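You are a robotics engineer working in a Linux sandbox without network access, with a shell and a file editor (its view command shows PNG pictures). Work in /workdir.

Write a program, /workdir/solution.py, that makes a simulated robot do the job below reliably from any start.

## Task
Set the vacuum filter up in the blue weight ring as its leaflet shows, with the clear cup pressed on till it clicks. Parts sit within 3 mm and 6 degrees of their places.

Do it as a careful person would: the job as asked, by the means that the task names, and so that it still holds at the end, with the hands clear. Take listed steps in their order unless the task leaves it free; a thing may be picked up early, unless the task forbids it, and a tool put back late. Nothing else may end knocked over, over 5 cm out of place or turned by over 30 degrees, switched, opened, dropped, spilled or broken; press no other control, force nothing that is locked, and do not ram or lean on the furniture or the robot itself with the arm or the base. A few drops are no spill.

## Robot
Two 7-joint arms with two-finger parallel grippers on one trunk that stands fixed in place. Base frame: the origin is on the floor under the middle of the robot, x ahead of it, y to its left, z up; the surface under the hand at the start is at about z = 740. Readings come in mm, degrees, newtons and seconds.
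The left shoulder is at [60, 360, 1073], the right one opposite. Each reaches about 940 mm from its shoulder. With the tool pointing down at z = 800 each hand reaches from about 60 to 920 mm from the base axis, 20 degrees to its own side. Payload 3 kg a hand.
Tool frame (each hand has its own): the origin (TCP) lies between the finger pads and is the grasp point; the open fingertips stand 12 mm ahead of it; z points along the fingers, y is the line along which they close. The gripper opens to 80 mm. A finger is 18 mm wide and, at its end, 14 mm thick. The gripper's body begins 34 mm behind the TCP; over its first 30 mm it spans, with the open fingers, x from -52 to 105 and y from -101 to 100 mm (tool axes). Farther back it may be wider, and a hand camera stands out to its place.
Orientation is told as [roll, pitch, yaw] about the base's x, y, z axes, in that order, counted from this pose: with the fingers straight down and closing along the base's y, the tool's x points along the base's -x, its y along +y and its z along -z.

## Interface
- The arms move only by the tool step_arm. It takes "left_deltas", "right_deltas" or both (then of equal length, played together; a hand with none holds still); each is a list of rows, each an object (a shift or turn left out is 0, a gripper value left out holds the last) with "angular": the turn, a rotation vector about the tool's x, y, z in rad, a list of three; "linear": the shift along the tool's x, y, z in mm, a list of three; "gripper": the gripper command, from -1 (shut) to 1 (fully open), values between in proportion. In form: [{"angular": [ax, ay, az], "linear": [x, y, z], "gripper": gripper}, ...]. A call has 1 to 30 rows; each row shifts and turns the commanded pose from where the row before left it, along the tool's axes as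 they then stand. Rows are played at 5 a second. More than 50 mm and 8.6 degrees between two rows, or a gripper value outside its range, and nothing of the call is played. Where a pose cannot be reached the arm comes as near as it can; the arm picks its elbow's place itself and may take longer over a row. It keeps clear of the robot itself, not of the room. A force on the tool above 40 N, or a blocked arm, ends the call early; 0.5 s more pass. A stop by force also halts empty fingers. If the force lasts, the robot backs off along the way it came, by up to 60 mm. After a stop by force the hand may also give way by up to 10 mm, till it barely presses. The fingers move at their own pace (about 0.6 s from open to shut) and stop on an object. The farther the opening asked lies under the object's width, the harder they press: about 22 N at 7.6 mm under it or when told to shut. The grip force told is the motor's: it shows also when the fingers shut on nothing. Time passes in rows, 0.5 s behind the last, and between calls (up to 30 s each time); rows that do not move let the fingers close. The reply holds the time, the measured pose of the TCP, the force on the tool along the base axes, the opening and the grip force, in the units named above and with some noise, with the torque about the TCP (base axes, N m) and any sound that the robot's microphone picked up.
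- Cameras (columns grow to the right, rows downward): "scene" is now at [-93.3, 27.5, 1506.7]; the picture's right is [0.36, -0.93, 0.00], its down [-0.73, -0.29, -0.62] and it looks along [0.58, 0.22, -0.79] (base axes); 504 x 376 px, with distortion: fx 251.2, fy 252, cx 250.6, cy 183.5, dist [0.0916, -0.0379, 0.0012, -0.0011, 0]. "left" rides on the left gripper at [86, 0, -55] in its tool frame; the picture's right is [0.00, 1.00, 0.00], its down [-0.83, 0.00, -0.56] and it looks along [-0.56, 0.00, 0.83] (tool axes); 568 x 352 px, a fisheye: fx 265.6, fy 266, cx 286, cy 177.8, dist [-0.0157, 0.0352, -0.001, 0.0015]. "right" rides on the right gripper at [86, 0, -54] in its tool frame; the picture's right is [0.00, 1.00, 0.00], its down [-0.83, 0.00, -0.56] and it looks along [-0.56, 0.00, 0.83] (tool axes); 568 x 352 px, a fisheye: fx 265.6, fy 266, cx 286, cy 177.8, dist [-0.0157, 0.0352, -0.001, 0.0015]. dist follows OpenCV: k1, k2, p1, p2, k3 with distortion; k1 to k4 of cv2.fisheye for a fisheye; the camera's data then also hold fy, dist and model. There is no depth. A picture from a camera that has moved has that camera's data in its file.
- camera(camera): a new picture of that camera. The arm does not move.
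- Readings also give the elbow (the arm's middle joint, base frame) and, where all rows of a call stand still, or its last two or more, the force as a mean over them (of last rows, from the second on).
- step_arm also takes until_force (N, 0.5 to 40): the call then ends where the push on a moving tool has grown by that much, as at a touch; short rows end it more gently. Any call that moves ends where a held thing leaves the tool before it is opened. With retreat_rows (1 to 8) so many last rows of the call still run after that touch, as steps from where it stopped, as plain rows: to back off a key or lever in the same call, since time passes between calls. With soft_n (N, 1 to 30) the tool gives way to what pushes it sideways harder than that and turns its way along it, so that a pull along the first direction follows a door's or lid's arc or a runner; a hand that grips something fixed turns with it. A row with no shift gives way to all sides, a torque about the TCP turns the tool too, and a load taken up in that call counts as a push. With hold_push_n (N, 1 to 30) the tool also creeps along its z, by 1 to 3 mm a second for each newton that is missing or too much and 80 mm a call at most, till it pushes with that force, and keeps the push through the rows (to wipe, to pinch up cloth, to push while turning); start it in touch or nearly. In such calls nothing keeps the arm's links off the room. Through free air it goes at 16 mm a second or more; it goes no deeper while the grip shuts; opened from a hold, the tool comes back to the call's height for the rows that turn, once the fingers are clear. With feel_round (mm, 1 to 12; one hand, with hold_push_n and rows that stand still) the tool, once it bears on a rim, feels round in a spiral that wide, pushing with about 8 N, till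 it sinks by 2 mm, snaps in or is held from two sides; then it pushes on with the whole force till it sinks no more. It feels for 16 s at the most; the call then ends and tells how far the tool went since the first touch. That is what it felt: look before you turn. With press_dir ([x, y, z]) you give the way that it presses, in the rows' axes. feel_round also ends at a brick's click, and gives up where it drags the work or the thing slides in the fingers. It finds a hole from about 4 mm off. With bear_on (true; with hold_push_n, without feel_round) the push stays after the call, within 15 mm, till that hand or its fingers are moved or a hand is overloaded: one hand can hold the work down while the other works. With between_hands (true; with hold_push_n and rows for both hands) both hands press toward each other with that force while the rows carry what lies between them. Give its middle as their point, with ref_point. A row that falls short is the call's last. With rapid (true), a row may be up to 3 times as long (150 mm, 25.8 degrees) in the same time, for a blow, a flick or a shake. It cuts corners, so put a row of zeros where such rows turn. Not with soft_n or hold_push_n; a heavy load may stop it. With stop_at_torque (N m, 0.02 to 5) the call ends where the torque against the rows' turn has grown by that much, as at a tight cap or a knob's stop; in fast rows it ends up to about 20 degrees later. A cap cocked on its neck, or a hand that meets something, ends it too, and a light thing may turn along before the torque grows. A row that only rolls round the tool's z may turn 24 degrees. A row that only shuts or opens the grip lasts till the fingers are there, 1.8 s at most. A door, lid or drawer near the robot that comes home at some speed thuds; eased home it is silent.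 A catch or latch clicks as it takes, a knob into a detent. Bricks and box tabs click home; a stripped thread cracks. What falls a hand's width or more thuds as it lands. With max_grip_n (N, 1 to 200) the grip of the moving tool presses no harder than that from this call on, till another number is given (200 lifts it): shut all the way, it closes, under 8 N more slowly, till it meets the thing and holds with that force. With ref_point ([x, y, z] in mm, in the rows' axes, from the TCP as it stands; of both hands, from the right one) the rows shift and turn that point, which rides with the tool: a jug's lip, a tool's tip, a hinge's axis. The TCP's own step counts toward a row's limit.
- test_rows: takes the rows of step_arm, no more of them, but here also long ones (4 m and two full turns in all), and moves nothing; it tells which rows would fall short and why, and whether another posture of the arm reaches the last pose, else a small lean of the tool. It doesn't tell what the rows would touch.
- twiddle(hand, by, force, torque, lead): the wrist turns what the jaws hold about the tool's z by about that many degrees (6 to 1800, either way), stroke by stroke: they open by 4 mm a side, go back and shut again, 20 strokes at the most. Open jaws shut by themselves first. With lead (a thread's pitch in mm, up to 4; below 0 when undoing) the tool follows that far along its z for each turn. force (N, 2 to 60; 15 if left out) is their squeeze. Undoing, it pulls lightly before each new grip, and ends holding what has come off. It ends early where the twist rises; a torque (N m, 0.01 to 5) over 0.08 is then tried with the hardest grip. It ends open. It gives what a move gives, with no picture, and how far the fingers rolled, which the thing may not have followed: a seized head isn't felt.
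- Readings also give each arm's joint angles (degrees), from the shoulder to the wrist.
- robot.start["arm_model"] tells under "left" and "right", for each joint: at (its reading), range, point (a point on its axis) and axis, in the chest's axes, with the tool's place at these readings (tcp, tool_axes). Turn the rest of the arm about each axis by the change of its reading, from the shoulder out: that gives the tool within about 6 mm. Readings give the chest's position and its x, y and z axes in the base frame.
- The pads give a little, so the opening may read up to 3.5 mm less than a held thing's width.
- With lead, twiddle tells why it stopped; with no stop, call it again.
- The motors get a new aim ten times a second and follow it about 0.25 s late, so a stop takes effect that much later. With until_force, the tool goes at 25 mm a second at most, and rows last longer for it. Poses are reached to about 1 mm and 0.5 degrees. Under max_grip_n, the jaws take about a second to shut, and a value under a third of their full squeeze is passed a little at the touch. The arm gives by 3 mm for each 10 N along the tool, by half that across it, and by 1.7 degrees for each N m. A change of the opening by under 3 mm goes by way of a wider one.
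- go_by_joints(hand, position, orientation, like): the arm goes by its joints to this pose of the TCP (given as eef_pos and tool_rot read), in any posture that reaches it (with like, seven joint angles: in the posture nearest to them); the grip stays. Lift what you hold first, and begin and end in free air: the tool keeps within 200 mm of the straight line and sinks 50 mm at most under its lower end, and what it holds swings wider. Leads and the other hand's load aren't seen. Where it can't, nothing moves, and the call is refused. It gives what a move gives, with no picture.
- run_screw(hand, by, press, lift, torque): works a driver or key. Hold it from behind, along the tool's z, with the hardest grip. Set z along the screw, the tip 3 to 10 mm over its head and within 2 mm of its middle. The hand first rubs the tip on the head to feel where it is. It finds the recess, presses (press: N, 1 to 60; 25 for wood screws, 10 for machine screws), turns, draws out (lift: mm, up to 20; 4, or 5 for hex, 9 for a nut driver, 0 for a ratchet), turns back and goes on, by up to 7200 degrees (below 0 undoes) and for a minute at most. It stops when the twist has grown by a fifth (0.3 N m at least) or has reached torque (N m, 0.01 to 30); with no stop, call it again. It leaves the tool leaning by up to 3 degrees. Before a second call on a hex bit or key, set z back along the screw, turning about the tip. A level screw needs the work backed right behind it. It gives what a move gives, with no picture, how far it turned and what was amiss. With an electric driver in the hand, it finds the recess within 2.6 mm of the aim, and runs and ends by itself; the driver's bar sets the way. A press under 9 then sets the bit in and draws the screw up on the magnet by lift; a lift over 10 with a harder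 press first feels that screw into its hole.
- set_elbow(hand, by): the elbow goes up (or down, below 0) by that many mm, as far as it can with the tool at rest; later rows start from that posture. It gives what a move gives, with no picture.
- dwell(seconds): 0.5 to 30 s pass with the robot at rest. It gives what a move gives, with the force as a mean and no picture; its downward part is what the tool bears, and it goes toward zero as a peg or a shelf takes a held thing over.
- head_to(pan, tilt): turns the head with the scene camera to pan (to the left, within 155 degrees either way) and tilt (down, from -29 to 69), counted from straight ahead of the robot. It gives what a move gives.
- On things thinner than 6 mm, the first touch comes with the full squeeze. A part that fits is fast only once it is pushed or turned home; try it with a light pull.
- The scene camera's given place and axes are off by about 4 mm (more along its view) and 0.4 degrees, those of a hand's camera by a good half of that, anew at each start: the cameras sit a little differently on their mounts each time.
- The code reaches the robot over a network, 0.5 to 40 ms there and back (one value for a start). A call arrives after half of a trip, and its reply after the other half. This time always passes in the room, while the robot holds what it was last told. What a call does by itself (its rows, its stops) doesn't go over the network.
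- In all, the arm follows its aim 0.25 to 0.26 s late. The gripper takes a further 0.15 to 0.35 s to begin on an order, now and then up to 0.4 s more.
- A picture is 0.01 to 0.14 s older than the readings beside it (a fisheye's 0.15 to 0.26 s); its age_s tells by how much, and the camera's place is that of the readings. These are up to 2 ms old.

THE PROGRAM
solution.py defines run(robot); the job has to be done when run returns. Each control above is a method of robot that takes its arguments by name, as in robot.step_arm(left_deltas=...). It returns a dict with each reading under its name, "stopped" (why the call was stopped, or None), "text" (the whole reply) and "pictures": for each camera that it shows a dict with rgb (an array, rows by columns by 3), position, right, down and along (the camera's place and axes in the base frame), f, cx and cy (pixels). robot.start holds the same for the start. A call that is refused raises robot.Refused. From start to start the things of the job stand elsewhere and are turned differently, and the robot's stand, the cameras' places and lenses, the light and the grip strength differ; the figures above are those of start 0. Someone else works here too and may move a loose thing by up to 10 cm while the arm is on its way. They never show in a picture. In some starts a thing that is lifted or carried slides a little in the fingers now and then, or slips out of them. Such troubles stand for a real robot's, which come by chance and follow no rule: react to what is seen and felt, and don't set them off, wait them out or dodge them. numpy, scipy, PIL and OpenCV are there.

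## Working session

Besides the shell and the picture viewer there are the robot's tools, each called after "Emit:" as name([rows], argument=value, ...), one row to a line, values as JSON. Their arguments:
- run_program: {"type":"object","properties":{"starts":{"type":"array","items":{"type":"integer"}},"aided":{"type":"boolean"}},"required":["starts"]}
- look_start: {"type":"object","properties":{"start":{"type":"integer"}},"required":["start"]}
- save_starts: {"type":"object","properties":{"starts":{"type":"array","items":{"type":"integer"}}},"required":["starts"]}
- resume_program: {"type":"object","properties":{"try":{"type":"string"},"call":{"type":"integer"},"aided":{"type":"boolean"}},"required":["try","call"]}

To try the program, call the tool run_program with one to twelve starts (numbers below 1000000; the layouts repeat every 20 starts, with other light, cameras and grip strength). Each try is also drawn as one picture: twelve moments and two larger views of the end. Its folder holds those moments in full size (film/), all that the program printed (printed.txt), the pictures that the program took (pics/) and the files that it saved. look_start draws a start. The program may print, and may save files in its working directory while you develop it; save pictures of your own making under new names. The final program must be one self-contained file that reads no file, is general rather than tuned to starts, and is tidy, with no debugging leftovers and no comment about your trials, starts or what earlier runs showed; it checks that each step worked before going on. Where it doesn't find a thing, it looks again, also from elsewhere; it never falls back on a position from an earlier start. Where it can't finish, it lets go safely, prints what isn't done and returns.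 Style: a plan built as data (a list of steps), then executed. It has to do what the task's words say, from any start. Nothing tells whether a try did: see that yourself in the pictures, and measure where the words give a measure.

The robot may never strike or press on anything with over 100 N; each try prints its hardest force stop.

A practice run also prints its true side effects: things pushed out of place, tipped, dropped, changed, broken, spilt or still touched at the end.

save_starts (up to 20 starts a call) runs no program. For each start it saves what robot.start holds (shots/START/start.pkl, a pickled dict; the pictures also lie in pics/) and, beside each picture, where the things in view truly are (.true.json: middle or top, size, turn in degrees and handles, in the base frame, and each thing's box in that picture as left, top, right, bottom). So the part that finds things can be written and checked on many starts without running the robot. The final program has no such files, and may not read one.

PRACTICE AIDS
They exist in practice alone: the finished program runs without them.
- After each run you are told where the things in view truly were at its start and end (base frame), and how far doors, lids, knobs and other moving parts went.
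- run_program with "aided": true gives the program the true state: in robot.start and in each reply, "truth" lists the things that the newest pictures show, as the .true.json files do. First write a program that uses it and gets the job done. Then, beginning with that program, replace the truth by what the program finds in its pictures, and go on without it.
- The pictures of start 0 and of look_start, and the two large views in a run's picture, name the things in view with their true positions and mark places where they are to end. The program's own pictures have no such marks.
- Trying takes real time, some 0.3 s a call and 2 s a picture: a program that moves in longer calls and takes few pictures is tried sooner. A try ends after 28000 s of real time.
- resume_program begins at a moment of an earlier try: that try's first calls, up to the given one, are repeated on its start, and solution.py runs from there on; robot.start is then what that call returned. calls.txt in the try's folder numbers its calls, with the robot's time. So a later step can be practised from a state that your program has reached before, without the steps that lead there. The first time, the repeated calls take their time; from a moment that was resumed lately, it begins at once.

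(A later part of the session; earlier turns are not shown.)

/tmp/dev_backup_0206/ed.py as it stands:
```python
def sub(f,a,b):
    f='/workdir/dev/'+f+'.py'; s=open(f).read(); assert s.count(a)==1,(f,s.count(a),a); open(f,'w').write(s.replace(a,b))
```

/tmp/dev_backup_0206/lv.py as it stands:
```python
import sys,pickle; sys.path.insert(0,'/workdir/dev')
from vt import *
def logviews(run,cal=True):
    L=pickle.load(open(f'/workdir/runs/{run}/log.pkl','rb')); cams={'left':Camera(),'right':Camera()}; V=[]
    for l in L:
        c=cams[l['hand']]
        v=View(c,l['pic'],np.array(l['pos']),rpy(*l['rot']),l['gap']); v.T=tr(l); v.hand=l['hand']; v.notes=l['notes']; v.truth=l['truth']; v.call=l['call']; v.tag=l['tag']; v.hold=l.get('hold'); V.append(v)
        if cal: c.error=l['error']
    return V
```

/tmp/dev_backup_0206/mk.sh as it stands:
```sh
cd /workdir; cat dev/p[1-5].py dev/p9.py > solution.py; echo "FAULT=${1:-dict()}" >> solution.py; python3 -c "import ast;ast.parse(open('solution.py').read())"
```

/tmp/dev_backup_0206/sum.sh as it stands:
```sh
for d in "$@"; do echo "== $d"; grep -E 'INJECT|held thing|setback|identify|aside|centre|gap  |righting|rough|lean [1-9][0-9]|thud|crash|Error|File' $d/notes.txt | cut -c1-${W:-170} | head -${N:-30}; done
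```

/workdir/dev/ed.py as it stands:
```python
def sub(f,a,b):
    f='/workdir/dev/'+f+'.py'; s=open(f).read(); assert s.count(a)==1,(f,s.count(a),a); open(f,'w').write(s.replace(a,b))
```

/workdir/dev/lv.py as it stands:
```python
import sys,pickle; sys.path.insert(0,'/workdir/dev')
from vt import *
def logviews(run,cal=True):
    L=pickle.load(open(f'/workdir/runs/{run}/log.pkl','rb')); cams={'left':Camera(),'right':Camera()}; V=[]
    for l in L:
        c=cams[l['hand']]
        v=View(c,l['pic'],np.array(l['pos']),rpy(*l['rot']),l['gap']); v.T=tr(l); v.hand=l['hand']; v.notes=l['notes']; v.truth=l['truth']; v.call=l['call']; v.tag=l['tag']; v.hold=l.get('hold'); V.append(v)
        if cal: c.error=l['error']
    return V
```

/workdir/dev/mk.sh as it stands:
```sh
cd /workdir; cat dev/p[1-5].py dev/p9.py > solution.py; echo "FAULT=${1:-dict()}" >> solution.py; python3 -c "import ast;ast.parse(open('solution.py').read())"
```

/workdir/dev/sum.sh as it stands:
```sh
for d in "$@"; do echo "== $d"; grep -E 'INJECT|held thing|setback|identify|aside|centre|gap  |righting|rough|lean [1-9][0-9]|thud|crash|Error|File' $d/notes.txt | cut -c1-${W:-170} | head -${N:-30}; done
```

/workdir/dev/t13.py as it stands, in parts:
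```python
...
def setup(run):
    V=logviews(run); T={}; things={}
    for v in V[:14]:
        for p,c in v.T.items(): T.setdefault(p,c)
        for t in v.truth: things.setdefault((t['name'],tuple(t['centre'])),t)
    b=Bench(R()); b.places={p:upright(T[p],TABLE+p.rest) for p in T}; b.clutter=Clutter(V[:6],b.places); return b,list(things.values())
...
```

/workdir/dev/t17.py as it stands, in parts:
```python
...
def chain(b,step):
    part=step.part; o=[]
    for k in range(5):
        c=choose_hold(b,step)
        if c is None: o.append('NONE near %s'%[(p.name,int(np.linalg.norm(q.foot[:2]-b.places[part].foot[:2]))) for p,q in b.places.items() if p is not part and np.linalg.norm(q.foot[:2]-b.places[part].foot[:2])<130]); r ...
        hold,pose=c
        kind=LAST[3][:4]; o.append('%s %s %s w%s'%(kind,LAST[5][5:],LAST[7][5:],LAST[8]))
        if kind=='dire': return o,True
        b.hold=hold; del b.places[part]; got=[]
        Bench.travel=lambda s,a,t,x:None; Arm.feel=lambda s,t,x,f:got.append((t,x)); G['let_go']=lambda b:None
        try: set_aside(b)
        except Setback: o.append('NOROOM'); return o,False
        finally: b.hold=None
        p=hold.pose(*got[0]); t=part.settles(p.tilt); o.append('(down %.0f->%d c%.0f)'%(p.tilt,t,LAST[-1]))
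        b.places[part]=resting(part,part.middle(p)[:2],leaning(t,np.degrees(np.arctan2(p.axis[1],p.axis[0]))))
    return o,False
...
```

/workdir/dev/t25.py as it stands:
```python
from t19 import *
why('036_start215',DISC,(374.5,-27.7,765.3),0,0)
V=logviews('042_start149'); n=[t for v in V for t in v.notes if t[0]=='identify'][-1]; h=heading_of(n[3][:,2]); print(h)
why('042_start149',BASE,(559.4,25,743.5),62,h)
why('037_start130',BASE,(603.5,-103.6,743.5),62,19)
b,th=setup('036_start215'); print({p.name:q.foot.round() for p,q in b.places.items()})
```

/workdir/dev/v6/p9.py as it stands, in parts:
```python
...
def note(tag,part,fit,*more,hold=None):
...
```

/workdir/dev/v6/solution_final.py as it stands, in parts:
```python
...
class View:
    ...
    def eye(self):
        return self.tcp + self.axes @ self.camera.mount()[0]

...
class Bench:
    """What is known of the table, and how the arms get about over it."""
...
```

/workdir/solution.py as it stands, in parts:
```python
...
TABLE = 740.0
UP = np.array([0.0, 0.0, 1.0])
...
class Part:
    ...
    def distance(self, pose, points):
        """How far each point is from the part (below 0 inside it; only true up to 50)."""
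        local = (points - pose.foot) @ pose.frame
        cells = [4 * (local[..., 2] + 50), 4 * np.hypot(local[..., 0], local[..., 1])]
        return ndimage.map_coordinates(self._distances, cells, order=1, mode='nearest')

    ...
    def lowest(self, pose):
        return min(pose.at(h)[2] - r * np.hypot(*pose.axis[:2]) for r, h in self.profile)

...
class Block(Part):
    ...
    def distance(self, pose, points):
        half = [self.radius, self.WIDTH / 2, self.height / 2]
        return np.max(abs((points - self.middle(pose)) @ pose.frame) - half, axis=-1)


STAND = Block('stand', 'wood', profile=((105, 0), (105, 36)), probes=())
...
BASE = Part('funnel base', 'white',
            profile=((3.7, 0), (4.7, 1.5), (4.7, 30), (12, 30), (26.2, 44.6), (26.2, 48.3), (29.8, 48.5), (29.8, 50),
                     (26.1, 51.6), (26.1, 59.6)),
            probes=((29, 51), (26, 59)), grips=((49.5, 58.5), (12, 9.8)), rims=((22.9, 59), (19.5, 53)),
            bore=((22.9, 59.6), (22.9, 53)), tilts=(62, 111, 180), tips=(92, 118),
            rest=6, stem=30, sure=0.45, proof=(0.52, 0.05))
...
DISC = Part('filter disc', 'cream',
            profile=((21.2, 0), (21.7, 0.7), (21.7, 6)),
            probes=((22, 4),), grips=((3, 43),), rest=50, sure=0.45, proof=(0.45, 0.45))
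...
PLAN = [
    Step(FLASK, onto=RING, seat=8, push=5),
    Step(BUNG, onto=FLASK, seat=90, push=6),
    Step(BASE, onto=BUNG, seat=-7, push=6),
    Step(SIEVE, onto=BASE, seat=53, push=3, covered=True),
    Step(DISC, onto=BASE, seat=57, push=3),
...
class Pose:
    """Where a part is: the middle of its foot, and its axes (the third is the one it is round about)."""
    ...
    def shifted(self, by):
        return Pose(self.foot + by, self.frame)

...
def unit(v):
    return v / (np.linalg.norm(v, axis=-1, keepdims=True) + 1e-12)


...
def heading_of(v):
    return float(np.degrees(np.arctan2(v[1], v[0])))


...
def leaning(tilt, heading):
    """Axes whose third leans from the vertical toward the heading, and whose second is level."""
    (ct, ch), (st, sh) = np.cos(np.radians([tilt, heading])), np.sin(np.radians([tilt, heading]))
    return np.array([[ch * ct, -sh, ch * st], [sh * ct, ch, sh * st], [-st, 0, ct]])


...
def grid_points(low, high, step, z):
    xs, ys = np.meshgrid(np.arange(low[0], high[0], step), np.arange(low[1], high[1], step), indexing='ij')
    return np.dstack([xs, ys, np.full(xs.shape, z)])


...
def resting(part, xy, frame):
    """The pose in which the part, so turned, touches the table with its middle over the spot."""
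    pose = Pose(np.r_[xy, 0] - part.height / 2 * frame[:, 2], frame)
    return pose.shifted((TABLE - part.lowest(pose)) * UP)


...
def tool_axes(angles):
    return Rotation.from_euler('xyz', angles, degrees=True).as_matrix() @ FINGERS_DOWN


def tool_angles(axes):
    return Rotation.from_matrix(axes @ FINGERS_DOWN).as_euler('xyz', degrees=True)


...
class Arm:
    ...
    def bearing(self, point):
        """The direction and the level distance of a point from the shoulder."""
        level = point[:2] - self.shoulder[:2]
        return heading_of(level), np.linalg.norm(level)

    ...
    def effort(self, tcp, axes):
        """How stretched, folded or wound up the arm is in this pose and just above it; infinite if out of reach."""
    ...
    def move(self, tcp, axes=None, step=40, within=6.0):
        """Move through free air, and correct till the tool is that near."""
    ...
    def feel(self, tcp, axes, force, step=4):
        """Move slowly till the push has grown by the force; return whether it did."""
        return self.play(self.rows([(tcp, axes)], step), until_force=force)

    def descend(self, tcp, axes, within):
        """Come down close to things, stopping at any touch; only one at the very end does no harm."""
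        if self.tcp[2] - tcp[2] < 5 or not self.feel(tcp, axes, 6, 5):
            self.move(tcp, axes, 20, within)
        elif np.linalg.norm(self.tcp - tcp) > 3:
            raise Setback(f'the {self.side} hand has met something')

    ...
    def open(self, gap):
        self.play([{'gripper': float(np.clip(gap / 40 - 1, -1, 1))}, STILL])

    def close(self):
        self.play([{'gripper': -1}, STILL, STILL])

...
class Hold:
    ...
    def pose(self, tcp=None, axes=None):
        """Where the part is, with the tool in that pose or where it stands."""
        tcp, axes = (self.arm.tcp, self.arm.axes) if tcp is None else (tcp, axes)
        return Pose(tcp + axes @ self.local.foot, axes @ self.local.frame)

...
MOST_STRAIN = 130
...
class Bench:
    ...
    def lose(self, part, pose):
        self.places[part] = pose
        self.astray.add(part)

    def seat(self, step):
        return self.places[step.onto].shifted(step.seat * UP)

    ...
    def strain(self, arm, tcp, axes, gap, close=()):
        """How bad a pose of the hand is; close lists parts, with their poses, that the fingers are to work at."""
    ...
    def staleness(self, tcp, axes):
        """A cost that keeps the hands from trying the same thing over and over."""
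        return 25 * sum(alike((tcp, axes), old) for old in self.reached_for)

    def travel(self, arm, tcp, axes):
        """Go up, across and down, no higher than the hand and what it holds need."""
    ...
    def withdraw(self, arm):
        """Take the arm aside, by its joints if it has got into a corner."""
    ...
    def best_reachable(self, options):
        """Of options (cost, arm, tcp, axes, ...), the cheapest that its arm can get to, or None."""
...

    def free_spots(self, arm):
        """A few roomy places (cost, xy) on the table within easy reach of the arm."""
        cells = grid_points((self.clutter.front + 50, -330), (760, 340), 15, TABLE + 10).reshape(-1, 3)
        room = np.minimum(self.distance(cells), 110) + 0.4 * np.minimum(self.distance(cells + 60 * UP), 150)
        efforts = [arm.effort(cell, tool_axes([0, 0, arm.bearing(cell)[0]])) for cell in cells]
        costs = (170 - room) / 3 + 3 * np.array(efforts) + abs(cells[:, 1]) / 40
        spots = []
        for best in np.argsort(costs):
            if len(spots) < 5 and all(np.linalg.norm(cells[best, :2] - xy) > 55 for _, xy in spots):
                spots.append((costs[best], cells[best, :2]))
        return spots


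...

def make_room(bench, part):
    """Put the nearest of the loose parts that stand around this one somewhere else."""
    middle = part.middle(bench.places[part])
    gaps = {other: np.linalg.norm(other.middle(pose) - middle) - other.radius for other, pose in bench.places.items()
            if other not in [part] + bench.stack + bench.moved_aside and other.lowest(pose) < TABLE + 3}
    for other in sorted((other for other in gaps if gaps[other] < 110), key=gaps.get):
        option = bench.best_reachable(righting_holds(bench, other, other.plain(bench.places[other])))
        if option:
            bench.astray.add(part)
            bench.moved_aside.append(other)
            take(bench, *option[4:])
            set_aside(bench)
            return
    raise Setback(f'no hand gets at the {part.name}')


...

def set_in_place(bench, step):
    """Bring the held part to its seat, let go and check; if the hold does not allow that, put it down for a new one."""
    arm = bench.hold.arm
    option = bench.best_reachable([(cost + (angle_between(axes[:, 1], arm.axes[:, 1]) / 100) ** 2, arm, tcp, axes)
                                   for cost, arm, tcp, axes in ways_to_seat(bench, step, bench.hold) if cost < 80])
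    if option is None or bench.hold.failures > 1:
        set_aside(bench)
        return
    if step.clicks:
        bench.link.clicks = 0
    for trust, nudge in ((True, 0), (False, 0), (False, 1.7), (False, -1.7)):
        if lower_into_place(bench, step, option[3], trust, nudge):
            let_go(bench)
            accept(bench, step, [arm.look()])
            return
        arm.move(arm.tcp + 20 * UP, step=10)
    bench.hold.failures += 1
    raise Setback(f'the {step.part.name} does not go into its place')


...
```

```bash
cd /workdir/dev; python3 - <<'E'
from ed import sub
sub('lv',"v.hold=l.get('hold');","v.hold=l.get('hold'); v.places=l.get('places');")
sub('t13',"    b=Bench(R());","    if not T: T={p:V[13].places[p.name][0][:2] for p in TN.values()}\n    b=Bench(R());")
E
time python3 t25.py; for f in ../runs/0[123]*/log.pkl; do echo -n "$(basename $(dirname $f)) "; done
```

```text
036_start215 filter disc ring [371.85  24.19 740.  ]
  0.8 eff inf left 43 -40 10.8 [  0. -40.  90.] [ 2.  3. 60.] [27. 12. 99.] [ 46. -22.  52.] strain inf
  0.8 eff inf left 43 -40 10.8 [  0. -40. 100.] [ 2.  3. 62.] [27. 12. 99.] [ 45. -23.  51.] strain inf
  0.8 eff 5.5 right 43 -40 10.8 [  0. -40.  90.] [ 2.  3. 62.] [27. 12. 99.] [ 46. -22.  52.] strain inf
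  0.8 eff 1.9 right 43 -40 10.8 [  0. -40. 100.] [ 2.  3. 62.] [27. 12. 99.] [ 45. -23.  51.] strain inf
  0.8 eff 0.2 left 43 60 10.8 [  -0.   60. -100.] [ 2. 12. 77.] [27. 12. 58.] [36. -7. 15.] strain inf
  0.8 eff 0.2 left 43 60 10.8 [  0.  60. -90.] [ 2. 13. 79.] [27. 12. 58.] [45. -6.  1.] strain inf
  0.8 eff 0.3 left 43 60 10.8 [  0.  60. -80.] [ 2. 13. 80.] [27. 12. 58.] [36. -7. -3.] strain inf
  0.8 eff 5.5 right 43 60 10.8 [  0.  60. -80.] [ 2. 13. 90.] [27. 12. 58.] [36. -7. -3.] strain inf
-17.749603857284253
042_start149 funnel base ring [570.  90. 740.]
  -0.5 eff inf left 58.5 -20 10.8 [  0.  42. -18.] [ 1. 24. 84.] [20. 25. 88.] [-4. 11. 85.] strain inf
  -0.5 eff 2.3 right 58.5 -20 10.8 [  0.  42. -18.] [ 1. 24. 87.] [20. 25. 88.] [-4. 11. 85.] strain inf
  -0.5 eff 2.3 right 58.5 -20 10.8 [  0.  42. -18.] [ 1. 24. 87.] [20. 25. 88.] [-4. 11. 85.] strain inf
  -0.6 eff 2.0 left 58.5 -30 10.8 [ -0.  32. -18.] [ 0. 17. 73.] [ 21.  37. 105.] [-5. 19. 90.] strain inf
  -0.6 eff 4.7 left 58.5 30 10.8 [  0. -32. 162.] [ 0. 20. 73.] [ 21.  19. 105.] [-5. 19. 90.] strain inf
  -0.6 eff 1.2 right 58.5 -30 10.8 [ -0.  32. -18.] [ 0. 17. 73.] [ 21.  37. 105.] [-5. 19. 90.] strain inf
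  -0.6 eff 2.6 right 58.5 30 10.8 [  0. -32. 162.] [ 0. 20. 73.] [ 21.  19. 105.] [-5. 19. 90.] strain inf
  -0.7 eff 0.6 left 58.5 -40 10.8 [ -0.  22. -18.] [ 0. 12. 59.] [ 22.  49. 118.] [-6. 25. 94.] strain inf
037_start130 funnel base ring [570. -49. 740.]
  -0.3 eff inf left 58.5 -10 10.8 [-0. 52. 19.] [ 1. 34. 62.] [19. 13. 68.] [ 16. -52. -57.] strain inf
  -0.3 eff inf right 58.5 -10 10.8 [-0. 52. 19.] [ 1. 34. 71.] [19. 13. 68.] [ 16. -52. -57.] strain inf
  -0.6 eff 2.2 right 58.5 -30 10.8 [-0. 32. 19.] [ 0. 15. 75.] [ 21.  37. 105.] [28. -5. -3.] strain inf
  -0.7 eff 0.6 right 58.5 -40 10.8 [ 0. 22. 19.] [ 0. 14. 61.] [ 22.  49. 118.] [32.  8. 23.] strain inf
  -0.7 eff 2.1 left 58.5 -50 10.8 [ 0. 12. 19.] [ 0.  7. 48.] [ 24.  61. 126.] [33. 20. 48.] strain inf
  -0.7 eff 0.0 right 58.5 -50 10.8 [ 0. 12. 19.] [ 0.  7. 48.] [ 24.  61. 126.] [33. 20. 48.] strain inf
  -0.7 eff 3.4 left 58.5 50 10.8 [   0.  -12. -161.] [ 0.  7. 48.] [ 24.  57. 126.] [ 33. -18.  48.] strain inf
  -1.8 eff 2.5 left 58.5 60 10.8 [   0.   -2. -161.] [ 0. -1. 36.] [ 25.  71. 129.] [33. -2. 73.] strain inf
{'weight ring': array([372.,  24., 740.]), 'flask': array([537., 248., 740.]), 'bung': array([606., -57., 740.]), 'funnel base': array([ 511., -133.,  746.]), 'sieve': array([ 431., -132.,  790.]), 'filter disc': array([ 356., -130.,  790.]), 'cup': array([524.,  35., 740.]), 'lid': array([398., 146., 740.])}
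010_start20 011_start21 011_start22 011_start23 011_start24 011_start25 011_start26 011_start27 011_start28 011_start29 011_start30 012_start31 012_start32 012_start33 012_start34 012_start35 012_start36 012_start37 012_start38 012_start39 013_start40 014_start41 014_start42 014_start43 014_start44 015_start45 015_start46 015_start47 015_start48 015_start49 015_start50 015_start51 015_start52 015_start53 015_start54 015_start55 015_start56 016_start0 016_start12 016_start2 016_start4 016_start7 016_start9 019_start41 019_start43 020_start48 020_start51 020_start54 020_start55 020_start57 020_start58 020_start59 021_start63 021_start66 021_start71 022_start60 022_start62 022_start67 024_start62 025_start63 025_start67 026_start41 027_start55 027_start60 027_start67 029_start49 029_start52 030_start100 030_start101 030_start103 030_start106 030_start111 030_start113 030_start114 030_start116 030_start117 030_start118 031_start102 031_start107 031_start109 032_start110 034_start110 034_start112 035_start200 035_start201 035_start202 035_start203 035_start204 035_start205 035_start206 035_start207 035_start209 036_start210 036_start211 036_start212 036_start214 036_start215 036_start216 036_start217 036_start218 036_start219 037_start130 
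real	0m15.701s
user	0m14.757s
sys	0m1.140s
```

```bash
cd /workdir/dev; tail -1 ../runs/042_start135/solution.py; tail -1 ../runs/037_start130/solution.py; python3 - <<'E'
from ed import sub
sub('p5','''    def free_spots(self, arm):
        """A few roomy places (cost, xy) on the table within easy reach of the arm."""
        cells = grid_points((self.clutter.front + 50, -330), (760, 340), 15, TABLE + 10).reshape(-1, 3)
        room = np.minimum(self.distance(cells), 110) + 0.4 * np.minimum(self.distance(cells + 60 * UP), 150)
        efforts = [arm.effort(cell, tool_axes([0, 0, arm.bearing(cell)[0]])) for cell in cells]
        costs = (170 - room) / 3 + 3 * np.array(efforts) + abs(cells[:, 1]) / 40
''','''    def crowding(self, cells, spare=()):
        """A cost for each point just over the table that grows as the room around it shrinks."""
        low, high = self.distance(cells, spare), self.distance(cells + 60 * UP, spare)
        return (170 - np.minimum(low, 110) - 0.4 * np.minimum(high, 150)) / 3

    def free_spots(self, arm):
        """A few roomy places (cost, xy) on the table within easy reach of the arm."""
        cells = grid_points((self.clutter.front + 50, -330), (760, 340), 15, TABLE + 10).reshape(-1, 3)
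        efforts = [arm.effort(cell, tool_axes([0, 0, arm.bearing(cell)[0]])) for cell in cells]
        costs = self.crowding(cells) + 3 * np.array(efforts) + abs(cells[:, 1]) / 40
''')
sub('p5','''def make_room(bench, part):
''','''def free_strokes(bench, part, pose):
    """Options (cost, shift) that take a loose part to a roomier spot without pressing it against anything."""
    hull, strokes = part.hull(pose), []
    spot = np.r_[hull.mean(0)[:2], TABLE + 10]
    loose = part.lowest(pose) < TABLE + STAND.height + 5 and not (part.stem and pose.tilt < 20)
    for heading, length in product(range(0, 360, 15), (40, 80)) if loose else ():
        shift = length * leaning(0, heading)[:, 0]
        rooms = [bench.distance(hull + share * shift, [part]).min() for share in np.linspace(0, 1, 9)]
        before, after = bench.crowding(np.array([spot, spot + shift]), [part])
        toward_edge = shift[0] < 0 and spot[0] + shift[0] < bench.clutter.front + 50
        if min(rooms) > min(rooms[0], 8) - 2 and after < before - 4 and not toward_edge:
            strokes.append((2 * after + length / 8, shift))
    return strokes


def ways_to_shove(bench, part, pose):
    """Options (cost, arm, tcp, axes, shift) with which the shut fingers make one of the free strokes."""
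    hull, options = part.hull(pose), []
    middle, top = hull.mean(0), hull[:, 2].max()
    levels = [z for z in (part.lowest(pose) + 1.3, middle[2] - 3, middle[2] + 10) if part.lowest(pose) + 1 < z < top - 2]
    for (cost, shift), arm, quarter, pitch, level in product(free_strokes(bench, part, pose), bench.arms,
                                                             range(0, 360, 90), range(-40, 41, 20), levels):
        way, axes = unit(shift), tool_axes([0, pitch, heading_of(shift) + quarter])
        tcp = middle - arm.FINGERTIP * axes[:, 2]
        tcp[2] += level - arm.fingers(tcp, axes, 0)[:, 2].min()
        fingers = arm.fingers(tcp, axes, 0)
        tcp -= (max(fingers[fingers[:, 2] < top + 10] @ way) - min(hull @ way) + 3) * way
        for along in np.linspace(0 * shift, shift, 4):
            if cost < np.inf:
                cost += bench.strain(arm, tcp + along, axes, 0, [(part, pose.shifted(along))]) / 2
        options.append((cost + bench.staleness(tcp, axes), arm, tcp, axes, shift))
    return [option for option in options if option[0] < 1.5 * MOST_STRAIN]


def shove(bench, part, arm, tcp, axes, shift):
    """Come down beside the part with shut fingers and slide it gently along."""
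    bench.reached_for.append((tcp, axes))
    arm.close()
    bench.travel(arm, tcp + 70 * UP, axes)
    bench.lose(part, bench.places[part].shifted(shift))
    arm.descend(tcp, axes, within=0.6)
    arm.feel(tcp + shift, axes, 4)
    arm.move(arm.tcp - 3 * unit(shift), axes, within=2)
    arm.move(arm.tcp + 70 * UP, step=15)
    bench.withdraw(arm)
    arm.open(80)


def make_room(bench, part):
''')
sub('p5','''        set_in_place(bench, step)
    else:
        make_room(bench, part)
''','''        set_in_place(bench, step)
    elif chosen := bench.best_reachable(ways_to_shove(bench, part, pose)):
        note('shove', part, None, 'cost %.0f' % chosen[0], chosen[1].side, chosen[2], tool_angles(chosen[3]).round(), chosen[4])
        shove(bench, part, *chosen[1:])
    else:
        make_room(bench, part)
''')
sub('t17',"""        if c is None: o.append(""","""        if c is None:
            t0=time.time(); s=b.best_reachable(ways_to_shove(b,part,b.places[part]))
            if s:
                o.append('SHOVE c%.0f %s z%.0f %s %s %.0fs'%(s[0],s[1].side,s[2][2],tool_angles(s[3]).round(),s[4][:2].round(),time.time()-t0)); p=b.places[part].shifted(s[4]); b.places[part]=resting(part,part.middle(p)[:2],p.frame); continue
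        if c is None: o.append(""")
E
sed -i 's/identify|aside/identify|shove|aside/' sum.sh
cat > t23.py <<'E'
import sys
src=open('/workdir/dev/t17.py').read().split('rng=np.random')[0]; exec(src)
def case(run,part,foot,tilt,head,moved={}):
    b,things=setup(run)
    for step in PLAN:
        if step.part is part: break
        b.places[step.part]=b.seat(step); b.stack.append(step.part)
    b.places[part]=Pose(np.array(foot,float),leaning(tilt,head)); b.places.update(moved); t0=time.time(); print(run,part.name,*chain(b,step),'%.0f s'%(time.time()-t0))
case('037_start130',BASE,(603.5,-103.6,743.5),62,19)
case('036_start215',DISC,(374.5,-27.7,765.3),0,0)
case('042_start149',BASE,(559.4,25,743.5),62,-17.7)
E
python3 t23.py
```

```text
FAULT=dict(drop={'flask':.45,'bung':.45,'funnel base':.45,'sieve':.25,'filter disc':.25,'cup':.45,'lid':.45},where=(0.1,0.95),seed=7)
FAULT=dict(drop={'flask':.45,'bung':.45,'funnel base':.45,'sieve':.25,'filter disc':.25,'cup':.45,'lid':.45},where=(0.1,0.95),seed=7)
037_start130 funnel base ['SHOVE c91 right z786 [ -0.  40. -60.] [35. 20.] 1s', 'dire 64.8 50 w58.5'] True 2 s
036_start215 filter disc ["NONE near [('weight ring', 51), ('flask', 51), ('bung', 51), ('funnel base', 51), ('sieve', 51)]"] False 4 s
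042_start149 funnel base ['SHOVE c80 left z786 [   0.   40. -105.] [ 77. -21.] 1s', 'dire 8.3 40 w58.5'] True 2 s
```

```bash
cd /workdir/dev; cat > t26.py <<'E'
import sys
src=open('/workdir/dev/t17.py').read().split('rng=np.random')[0]; exec(src)
b,things=setup('036_start215'); part=DISC
for step in PLAN:
    if step.part is part: break
    b.places[step.part]=b.seat(step); b.stack.append(step.part)
pose=b.places[part]=Pose(np.array((374.5,-27.7,765.3)),np.eye(3)); bench=b
print([(round(c),s.round()) for c,s in free_strokes(b,part,pose)])
hull=part.hull(pose); spot=np.r_[hull.mean(0)[:2],750]
for h in range(0,360,15):
    shift=80*leaning(0,h)[:,0]
    print(h,np.round([bench.distance(hull + share * shift, [part]).min() for share in np.linspace(0, 1, 9)]),bench.crowding(np.array([spot, spot + shift]), [part]))
print(b.clutter.front)
E
python3 t26.py
```

```text
[(106, array([40.,  0., -0.])), (92, array([80.,  0., -0.])), (107, array([77., 21., -0.])), (83, array([ -0., -40.,  -0.])), (83, array([ 10., -39.,  -0.])), (114, array([ 21., -77.,  -0.])), (85, array([ 20., -35.,  -0.])), (108, array([ 40., -69.,  -0.])), (89, array([ 28., -28.,  -0.])), (99, array([ 57., -57.,  -0.])), (93, array([ 35., -20.,  -0.])), (85, array([ 69., -40.,  -0.])), (99, array([ 39., -10.,  -0.])), (77, array([ 77., -21.,  -0.]))]
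0 [-9. -7. -4.  0.  0.  0.  0.  8. 16.] [57.62 40.97]
15 [-9. -9. -9. -6. -2.  0.  0.  0.  4.] [57.62 48.26]
30 [ -9. -12. -14. -14. -12.  -7.  -2.   0.   0.] [57.62 48.87]
45 [ -9. -14. -19. -21. -21. -19. -14.  -8.  -1.] [57.62 54.14]
60 [ -9. -16. -24. -28. -31. -31. -28. -21. -15.] [57.62 60.37]
75 [ -9. -18. -26. -35. -36. -33. -37. -34. -26.] [57.62 62.37]
90 [ -9. -19. -28. -36. -30. -21. -26. -35. -32.] [57.62 63.2 ]
105 [ -9. -18. -28. -35. -33. -29. -32. -39. -29.] [57.62 62.81]
120 [ -9. -17. -24. -32. -36. -37. -33. -27. -19.] [57.62 61.47]
135 [ -9. -15. -21. -24. -26. -24. -19. -14.  -6.] [57.62 56.61]
150 [ -9. -13. -16. -16. -16. -11.  -7.  -0.   0.] [57.62 50.28]
165 [ -9. -11. -11.  -9.  -6.  -1.   0.   0.   0.] [57.62 44.12]
180 [-9. -8. -6. -2.  0.  0.  0.  4. 12.] [57.62 38.4 ]
195 [-9. -5. -1.  0.  0.  0.  6. 14. 22.] [57.62 33.59]
210 [-9. -3.  0.  0.  0.  5. 14. 23. 21.] [57.62 35.27]
225 [-9. -1.  0.  0.  3. 12. 13.  6.  1.] [57.62 43.8 ]
240 [ -9.  -0.   0.   0.   7.  12.   4.  -5. -10.] [57.62 49.2 ]
255 [ -9.   0.   0.   0.   9.   7.  -2. -10. -13.] [57.62 52.77]
270 [ -9.   0.   0.   1.  10.   6.  -4. -10. -11.] [57.62 53.36]
285 [ -9.   0.   0.   1.  10.   7.  -2. -10. -10.] [57.62 51.99]
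300 [ -9.   0.   0.   0.   8.  12.   4.  -5. -10.] [57.62 49.2 ]
315 [-9. -0.  0.  0.  4. 13. 13.  6. -1.] [57.62 44.33]
330 [-9. -2.  0.  0.  0.  8. 17. 21. 16.] [57.62 37.41]
345 [-9. -4.  0.  0.  0.  1.  9. 17. 26.] [57.62 33.33]
315.6576629855763
```

```bash
cd /workdir/dev; python3 - <<'E'
from ed import sub
sub('p5','''        if min(rooms) > min(rooms[0], 8) - 2 and after < before - 4 and not toward_edge:
''','''        if all(rooms > np.minimum(np.maximum.accumulate(rooms), 8) - 2) and after < before - 4 and not toward_edge:
''')
E
export OMP_NUM_THREADS=1 OPENBLAS_NUM_THREADS=1
(timeout 560 python3 t18.py 1 ring,stand,on ../runs/011_start2[1-9] > /tmp/a.txt 2>&1 &) ; timeout 560 python3 t18.py 2 ring,stand,on ../runs/012_start3* > /tmp/b.txt 2>&1; sleep 15; cat /tmp/a.txt /tmp/b.txt | cut -c1-4 | sort | uniq -c; grep -hE 'FAIL|SHOVE|Error' /tmp/a.txt /tmp/b.txt | cut -c1-300
```

```text
     10     
      6   Fi
      2 KeyE
      2 Trac
KeyError: 'notes'
KeyError: 'notes'
```

```bash
cd /workdir/dev; sed -i "s/v.notes=l\['notes'\]/v.notes=l.get('notes')/; s/v.call=l\['call'\]/v.call=l.get('call')/" lv.py
export OMP_NUM_THREADS=1 OPENBLAS_NUM_THREADS=1
timeout 560 python3 t18.py 1 ring,stand,on ../runs/011_start2[1-9] > /tmp/a.txt 2>&1 & timeout 560 python3 t18.py 2 ring,stand,on ../runs/012_start3* > /tmp/b.txt 2>&1; wait; cat /tmp/a.txt /tmp/b.txt | cut -c1-4 | sort | uniq -c; grep -hE 'FAIL|SHOVE|Error' /tmp/a.txt /tmp/b.txt | cut -c1-300
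```

```text
     10     
      6   Fi
      2 KeyE
      2 Trac
KeyError: 'error'
KeyError: 'error'
```

```bash
cd /workdir/dev; sed -i "s/if cal: c.error=l\['error'\]/if cal: c.error=l.get('error',np.zeros(6))/" lv.py
export OMP_NUM_THREADS=1 OPENBLAS_NUM_THREADS=1
timeout 560 python3 t18.py 1 ring,stand,on ../runs/015_start4[5-9] ../runs/014_start4* ../runs/013* > /tmp/a.txt 2>&1 & timeout 560 python3 t18.py 2 ring,stand,on ../runs/015_start5* ../runs/020_start5[789] > /tmp/b.txt 2>&1; wait; cat /tmp/a.txt /tmp/b.txt | cut -c1-4 | sort | uniq -c; grep -hE 'FAIL|SHOVE|Error' /tmp/a.txt /tmp/b.txt | cut -c1-300
```

```text
     10 FAIL
    350 ok  
ok   on _start45 lid tilt 138 [-31.  48.  41.] SHOVE c74 right z808 [  0. -40. -30.] [40. 69.] 3s righ 142.9 170 w53.5 (down 140->138 c140) righ 35.2 90 w40.5 (down 60->0 c32) dire 3.5 0 w15
ok   on _start46 lid tilt 138 [-17.  49.  41.] SHOVE c80 left z808 [  0. -40. -90.] [-80.   0.] 2s righ 59.0 130 w53.5 (down 70->0 c47) dire 3.5 0 w15
FAIL ring _start47 sieve tilt 0 [-63.  55.   2.] NONE near [('weight ring', 84), ('flask', 84), ('cup', 90), ('bung', 84), ('funnel base', 84)]
FAIL on _start47 sieve tilt 0 [-30.  49.  27.] NONE near [('weight ring', 57), ('flask', 57), ('cup', 83), ('bung', 57), ('funnel base', 57)]
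FAIL ring _start47 filter disc tilt 0 [-49.  78.   3.] NONE near [('weight ring', 92), ('flask', 92), ('sieve', 92), ('cup', 63), ('bung', 92), ('funnel base', 92)]
ok   stand _start48 flask tilt 101 [ 128. -116.   24.] SHOVE c56 right z789 [ 0.  0. 30.] [35. 20.] 1s righ 59.9 80 w65.5 (down 30->0 c21) dire 3.7 0 w29.5
ok   on _start48 lid tilt 138 [ -8. -55.  41.] SHOVE c83 left z808 [ -0. -40.  60.] [ 69. -40.] 1s righ 53.4 90 w40.5 (down 60->0 c34) dire 8.8 10 w15
ok   stand _start49 cup tilt 96 [  -3. -240.   28.] SHOVE c43 right z793 [-0. 20. 75.] [ 77. -21.] 2s dire 15.9 60 w48.5
ok   on _start49 lid tilt 138 [ 43. -39.  41.] SHOVE c87 right z808 [  0. -40. 105.] [77. 21.] 2s righ 164.6 160 w53.5 (down 140->138 c141) righ 35.6 90 w40.5 (down 60->0 c33) dire 3.5 0 w15
ok   ring _start43 bung tilt 90 [ 44. -74.  18.] SHOVE c146 right z782 [ 0. 20. -0.] [ -0. -40.] 1s roug 156.0 90 w26.9 (down 90->90 c96) dire 13.4 60 w35.5
FAIL ring _start43 sieve tilt 0 [84. -4.  2.] NONE near [('weight ring', 84), ('flask', 84), ('bung', 84), ('funnel base', 84)]
FAIL on _start43 sieve tilt 0 [55. 16. 27.] NONE near [('weight ring', 56), ('flask', 56), ('bung', 56), ('funnel base', 56)]
ok   on _start44 bung tilt 60 [ 33. -41.  39.] SHOVE c75 left z792 [ -0.  40. -30.] [-40. -69.] 2s dire 13.1 60 w35.5
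ok   ring _start44 cup tilt 96 [69. 56. 28.] SHOVE c58 right z794 [ 0. 40. 60.] [ 69. -40.] 2s righ 33.1 80 w59.5 (down 30->0 c19) dire 3.5 0 w48.5
FAIL ring _start40 sieve tilt 0 [ 81. -40.   2.] NONE near [('weight ring', 90), ('flask', 90), ('cup', 75), ('bung', 90), ('funnel base', 90)]
ok   stand _start52 flask tilt 101 [ 60. -73.  24.] SHOVE c73 left z792 [  0. -20. -75.] [39. 10.] 1s righ 60.0 80 w65.5 (down 30->0 c28) dire 3.5 0 w29.5
ok   on _start52 bung tilt 60 [54.  4. 39.] SHOVE c76 left z804 [  0.  20. -15.] [21. 77.] 2s roug 90.1 49 w35.1 (down 49->60 c73) dire 6.7 40 w35.5
ok   on _start52 sieve tilt 0 [-33.  44.  27.] SHOVE c158 right z782 [  0. -40. -30.] [20. 35.] 1s righ 22.5 25 w43 (down 5->0 c10) dire 10.8 0 w43
FAIL stand _start54 cup tilt 96 [ -41. -106.   28.] NONE near [('weight ring', 129), ('flask', 129), ('bung', 129), ('funnel base', 129), ('sieve', 129), ('filter disc', 129)]
ok   on _start54 lid tilt 138 [ 43. -22.  41.] SHOVE c98 right z808 [  0. -40. 165.] [-21. -77.] 2s roug 173.3 131 w46.2 (down 124->138 c148) righ 35.6 90 w40.5 (down 60->0 c35) dire 3.6 0 w15
ok   ring _start56 bung tilt 60 [-80. -14.  14.] SHOVE c117 left z766 [  0. -20. -15.] [-10. -39.] 2s roug 94.1 60 w34.0 (down 60->60 c72) dire 8.6 50 w35.5
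FAIL stand _start56 bung tilt 60 [-232. -255.   14.] NONE near [('sieve', 121), ('filter disc', 63)]
FAIL on _start58 bung tilt 180 [55.  7. 37.] NONE near [('weight ring', 55), ('flask', 55)]
FAIL on _start58 lid tilt 138 [ 15. -49.  41.] SHOVE c118 right z808 [  0. -40. 105.] [39. 10.] 1s NONE near [('weight ring', 73), ('flask', 73), ('bung', 73), ('funnel base', 73), ('sieve', 73), ('filter disc', 73), ('cup', 73)]
ok   stand _start59 flask tilt 92 [ -41. -259.   31.] SHOVE c66 right z794 [ 0.  0. 90.] [-40.   0.] 0s righ 28.1 80 w65.5 (down 30->0 c29) dire 3.5 0 w29.5
```

```bash
cd /workdir; sh dev/mk.sh "dict(drop={'flask':.45,'bung':.45,'funnel base':.45,'sieve':.25,'filter disc':.25,'cup':.45,'lid':.45},where=(0.1,0.95),seed=7)"
```

```text
(no output)
```

Emit:
run_program(starts=[130,149,140], aided=true)

```text
start 130: the program ran to its end; ended at 386 s after 288 calls; force stops 0; side effects: none; picture: runs/044_start130/film.png
truly, at the start (base frame, mm): flask weight ring middle [570.0, -49.0, 753.0], turned 89.0 degrees; side-arm flask middle [476.0, 161.0, 792.0], turned -50.0 degrees; rubber bung middle [367.0, 144.0, 751.0], turned -139.0 degrees; funnel base middle [538.0, -215.0, 776.0], turned -105.0 degrees; sieve plate middle [462.0, -196.0, 792.0], turned -105.0 degrees; filter disc middle [390.0, -176.0, 793.0], turned -105.0 degrees; funnel lid middle [360.0, -37.0, 753.0], turned -128.0 degrees; funnel cup middle [320.0, 246.0, 774.0], turned -95.0 degrees; shipping label middle [515.0, -450.0, 815.0], turned -90.0 degrees; tails jar middle [420.0, -325.0, 761.0], turned -90.0 degrees; label feeder middle [541.0, -450.0, 777.0], turned -90.0 degrees; funnel stand middle [462.0, -196.0, 765.0], turned -105.0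 degrees; slotted rotor middle [574.0, 280.0, 782.0], turned -90.0 degrees; main jar middle [390.0, -405.0, 761.0], turned -90.0 degrees; pump vane middle [522.0, 280.0, 771.0], turned -90.0 degrees; heads jar middle [390.0, -485.0, 761.0], turned -90.0 degrees
truly, at the end (base frame, mm): flask weight ring middle [570.0, -49.0, 753.0], turned 89.0 degrees; side-arm flask middle [572.0, -51.0, 800.0], turned -60.0 degrees; rubber bung middle [571.0, -49.0, 849.0], turned -159.0 degrees; funnel base middle [571.0, -49.0, 861.0], turned -96.0 degrees; filter disc middle [571.0, -48.0, 891.0], turned -95.0 degrees; funnel lid middle [571.0, -50.0, 956.0], turned -138.0 degrees; funnel cup middle [571.0, -49.0, 916.0], turned -105.0 degrees; shipping label middle [515.0, -450.0, 815.0], turned -90.0 degrees; heads jar middle [390.0, -485.0, 761.0], turned -90.0 degrees; inlet strainer middle [330.0, 490.0, 752.0], turned -90.0 degrees; brass thumb nut middle [395.0, 515.0, 748.0], turned -90.0 degrees; main jar middle [390.0, -405.0, 761.0], turned -90.0 degrees; brass thumb nut middle [395.0, 455.0, 748.0], turned -90.0 degrees; exhaust cap middle [330.0, 410.0, 755.0], turned -90.0 degrees; cold pack middle [305.0, -440.0, 751.0], turned -90.0 degrees; label feeder middle [541.0, -450.0, 777.0], turned -90.0 degrees
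truly, parts that move: brown carton left wall turns from 90 (shut) to 0 (open) degrees: 2 at the start, 2 to 2 on the way, 2 at the end; brown carton left bottom flap turns from 90 (shut) to 0 (open) degrees: 0 at the start, 0 to 0 on the way, 0 at the end
The vacuum filter is set up.

start 149: the program ran to its end; ended at 731 s after 520 calls; force stops 0; side effects: none; picture: runs/044_start149/film.png
truly, at the start (base frame, mm): flask weight ring middle [570.0, 90.0, 753.0], turned -101.0 degrees; side-arm flask middle [731.0, 106.0, 792.0], turned -130.0 degrees; rubber bung middle [384.0, 271.0, 751.0], turned 166.0 degrees; funnel base middle [591.0, -61.0, 776.0], turned -61.0 degrees; sieve plate middle [523.0, -98.0, 792.0], turned -61.0 degrees; filter disc middle [457.0, -134.0, 793.0], turned -61.0 degrees; funnel lid middle [474.0, 259.0, 753.0], turned 150.0 degrees; funnel cup middle [441.0, 146.0, 774.0], turned -54.0 degrees; funnel stand middle [523.0, -98.0, 765.0], turned -61.0 degrees; exhaust poppet middle [526.0, 380.0, 757.0], turned -90.0 degrees; pump vane middle [575.0, 380.0, 771.0], turned -90.0 degrees; exhaust cap middle [430.0, 510.0, 755.0], turned -90.0 degrees; tails jar middle [520.0, -225.0, 761.0], turned -90.0 degrees; drive coupling middle [495.0, 490.0, 750.0], turned -90.0 degrees; pump vane middle [622.0, 380.0, 771.0], turned -90.0 degrees; rotor stand middle [600.0, 380.0, 753.0], turned -90.0 degrees
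truly, at the end (base frame, mm): flask weight ring middle [570.0, 90.0, 753.0], turned -101.0 degrees; side-arm flask middle [569.0, 89.0, 800.0], turned -130.0 degrees; rubber bung middle [571.0, 90.0, 849.0], turned 49.0 degrees; funnel base middle [571.0, 90.0, 861.0], turned -61.0 degrees; filter disc middle [571.0, 91.0, 891.0], turned -52.0 degrees; funnel lid middle [571.0, 90.0, 956.0], turned 133.0 degrees; funnel cup middle [571.0, 90.0, 916.0], turned -54.0 degrees; exhaust cap middle [430.0, 510.0, 755.0], turned -90.0 degrees; brown carton left bottom flap middle [428.0, -545.0, 748.0], turned to 0.0 degrees (shut 90.0, open 0.0); inlet strainer middle [430.0, 590.0, 752.0], turned -90.0 degrees; drive coupling middle [495.0, 490.0, 750.0], turned -90.0 degrees; brown carton front bottom flap middle [424.0, -575.0, 742.0], turned to 0.0 degrees (shut 90.0, open 0.0); brass thumb nut middle [495.0, 555.0, 748.0], turned -90.0 degrees; heads jar middle [490.0, -385.0, 761.0], turned -90.0 degrees; brown carton left wall middle [515.0, -545.0, 748.0], turned to 2.0 degrees (shut 90.0, open 0.0); cold pack middle [405.0, -340.0, 751.0], turned -90.0 degrees
truly, parts that move: brown carton left bottom flap turns from 90 (shut) to 0 (open) degrees: 0 at the start, 0 to 0 on the way, 0 at the end; brown carton front bottom flap turns from 90 (shut) to 0 (open) degrees: 0 at the start, 0 to 0 on the way, 0 at the end; brown carton left wall turns from 90 (shut) to 0 (open) degrees: 2 at the start, 2 to 2 on the way, 2 at the end
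Setback: the left hand has lost what it held
Setback: the left hand has lost what it held
Setback: the right hand has lost what it held
Setback: the right hand has met something
The vacuum filter is set up.

start 140: the program ran to its end; ended at 753 s after 506 calls; force stops 0; side effects: none; picture: runs/044_start140/film.png
truly, at the start (base frame, mm): flask weight ring middle [508.0, 156.0, 753.0], turned -25.0 degrees; side-arm flask middle [679.0, 49.0, 792.0], turned -92.0 degrees; rubber bung middle [430.0, 353.0, 751.0], turned -78.0 degrees; funnel base middle [625.0, -52.0, 776.0], turned -91.0 degrees; sieve plate middle [547.0, -50.0, 792.0], turned -91.0 degrees; filter disc middle [472.0, -49.0, 793.0], turned -91.0 degrees; funnel lid middle [366.0, 199.0, 753.0], turned 107.0 degrees; funnel cup middle [653.0, 155.0, 774.0], turned 59.0 degrees; exhaust poppet middle [526.0, 430.0, 757.0], turned -90.0 degrees; pump vane middle [575.0, 430.0, 771.0], turned -90.0 degrees; pump vane middle [622.0, 430.0, 771.0], turned -90.0 degrees; rotor stand middle [600.0, 430.0, 753.0], turned -90.0 degrees; drive coupling middle [495.0, 540.0, 750.0], turned -90.0 degrees; slotted rotor middle [674.0, 430.0, 782.0], turned -90.0 degrees; exhaust cap middle [430.0, 560.0, 755.0], turned -90.0 degrees; funnel stand middle [547.0, -50.0, 765.0], turned -91.0 degrees
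truly, at the end (base frame, mm): flask weight ring middle [508.0, 156.0, 753.0], turned -25.0 degrees; side-arm flask middle [508.0, 153.0, 800.0], turned -92.0 degrees; rubber bung middle [508.0, 155.0, 849.0], turned -99.0 degrees; funnel base middle [509.0, 155.0, 861.0], turned -82.0 degrees; filter disc middle [508.0, 154.0, 891.0], turned -82.0 degrees; funnel lid middle [509.0, 155.0, 956.0], turned 76.0 degrees; funnel cup middle [509.0, 155.0, 916.0], turned -69.0 degrees; exhaust cap middle [430.0, 560.0, 755.0], turned -90.0 degrees; brown carton left bottom flap middle [428.0, -495.0, 748.0], turned to 0.0 degrees (shut 90.0, open 0.0); brown carton front bottom flap middle [424.0, -525.0, 742.0], turned to 0.0 degrees (shut 90.0, open 0.0); drive coupling middle [495.0, 540.0, 750.0], turned -90.0 degrees; exhaust poppet middle [526.0, 430.0, 757.0], turned -90.0 degrees; inlet strainer middle [430.0, 640.0, 752.0], turned -90.0 degrees; brown carton left wall middle [515.0, -495.0, 748.0], turned to 2.0 degrees (shut 90.0, open 0.0); brass thumb nut middle [495.0, 605.0, 748.0], turned -90.0 degrees; brown carton middle [515.0, -525.0, 742.0], turned -90.0 degrees
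truly, parts that move: brown carton left bottom flap turns from 90 (shut) to 0 (open) degrees: 0 at the start, 0 to 0 on the way, 0 at the end; brown carton front bottom flap turns from 90 (shut) to 0 (open) degrees: 0 at the start, 0 to 0 on the way, 0 at the end; brown carton left wall turns from 90 (shut) to 0 (open) degrees: 2 at the start, 2 to 2 on the way, 2 at the end; brown carton back bottom flap turns from 90 (shut) to 0 (open) degrees: 0 at the start, 0 to 0 on the way, 0 at the end; brown carton back wall turns from 90 (shut) to 0 (open) degrees: 178 at the start, 178 to 178 on the way, 178 at the end
Setback: the left hand has lost what it held
Setback: the left hand has lost what it held
Setback: the right hand has lost what it held
The vacuum filter is set up.
```

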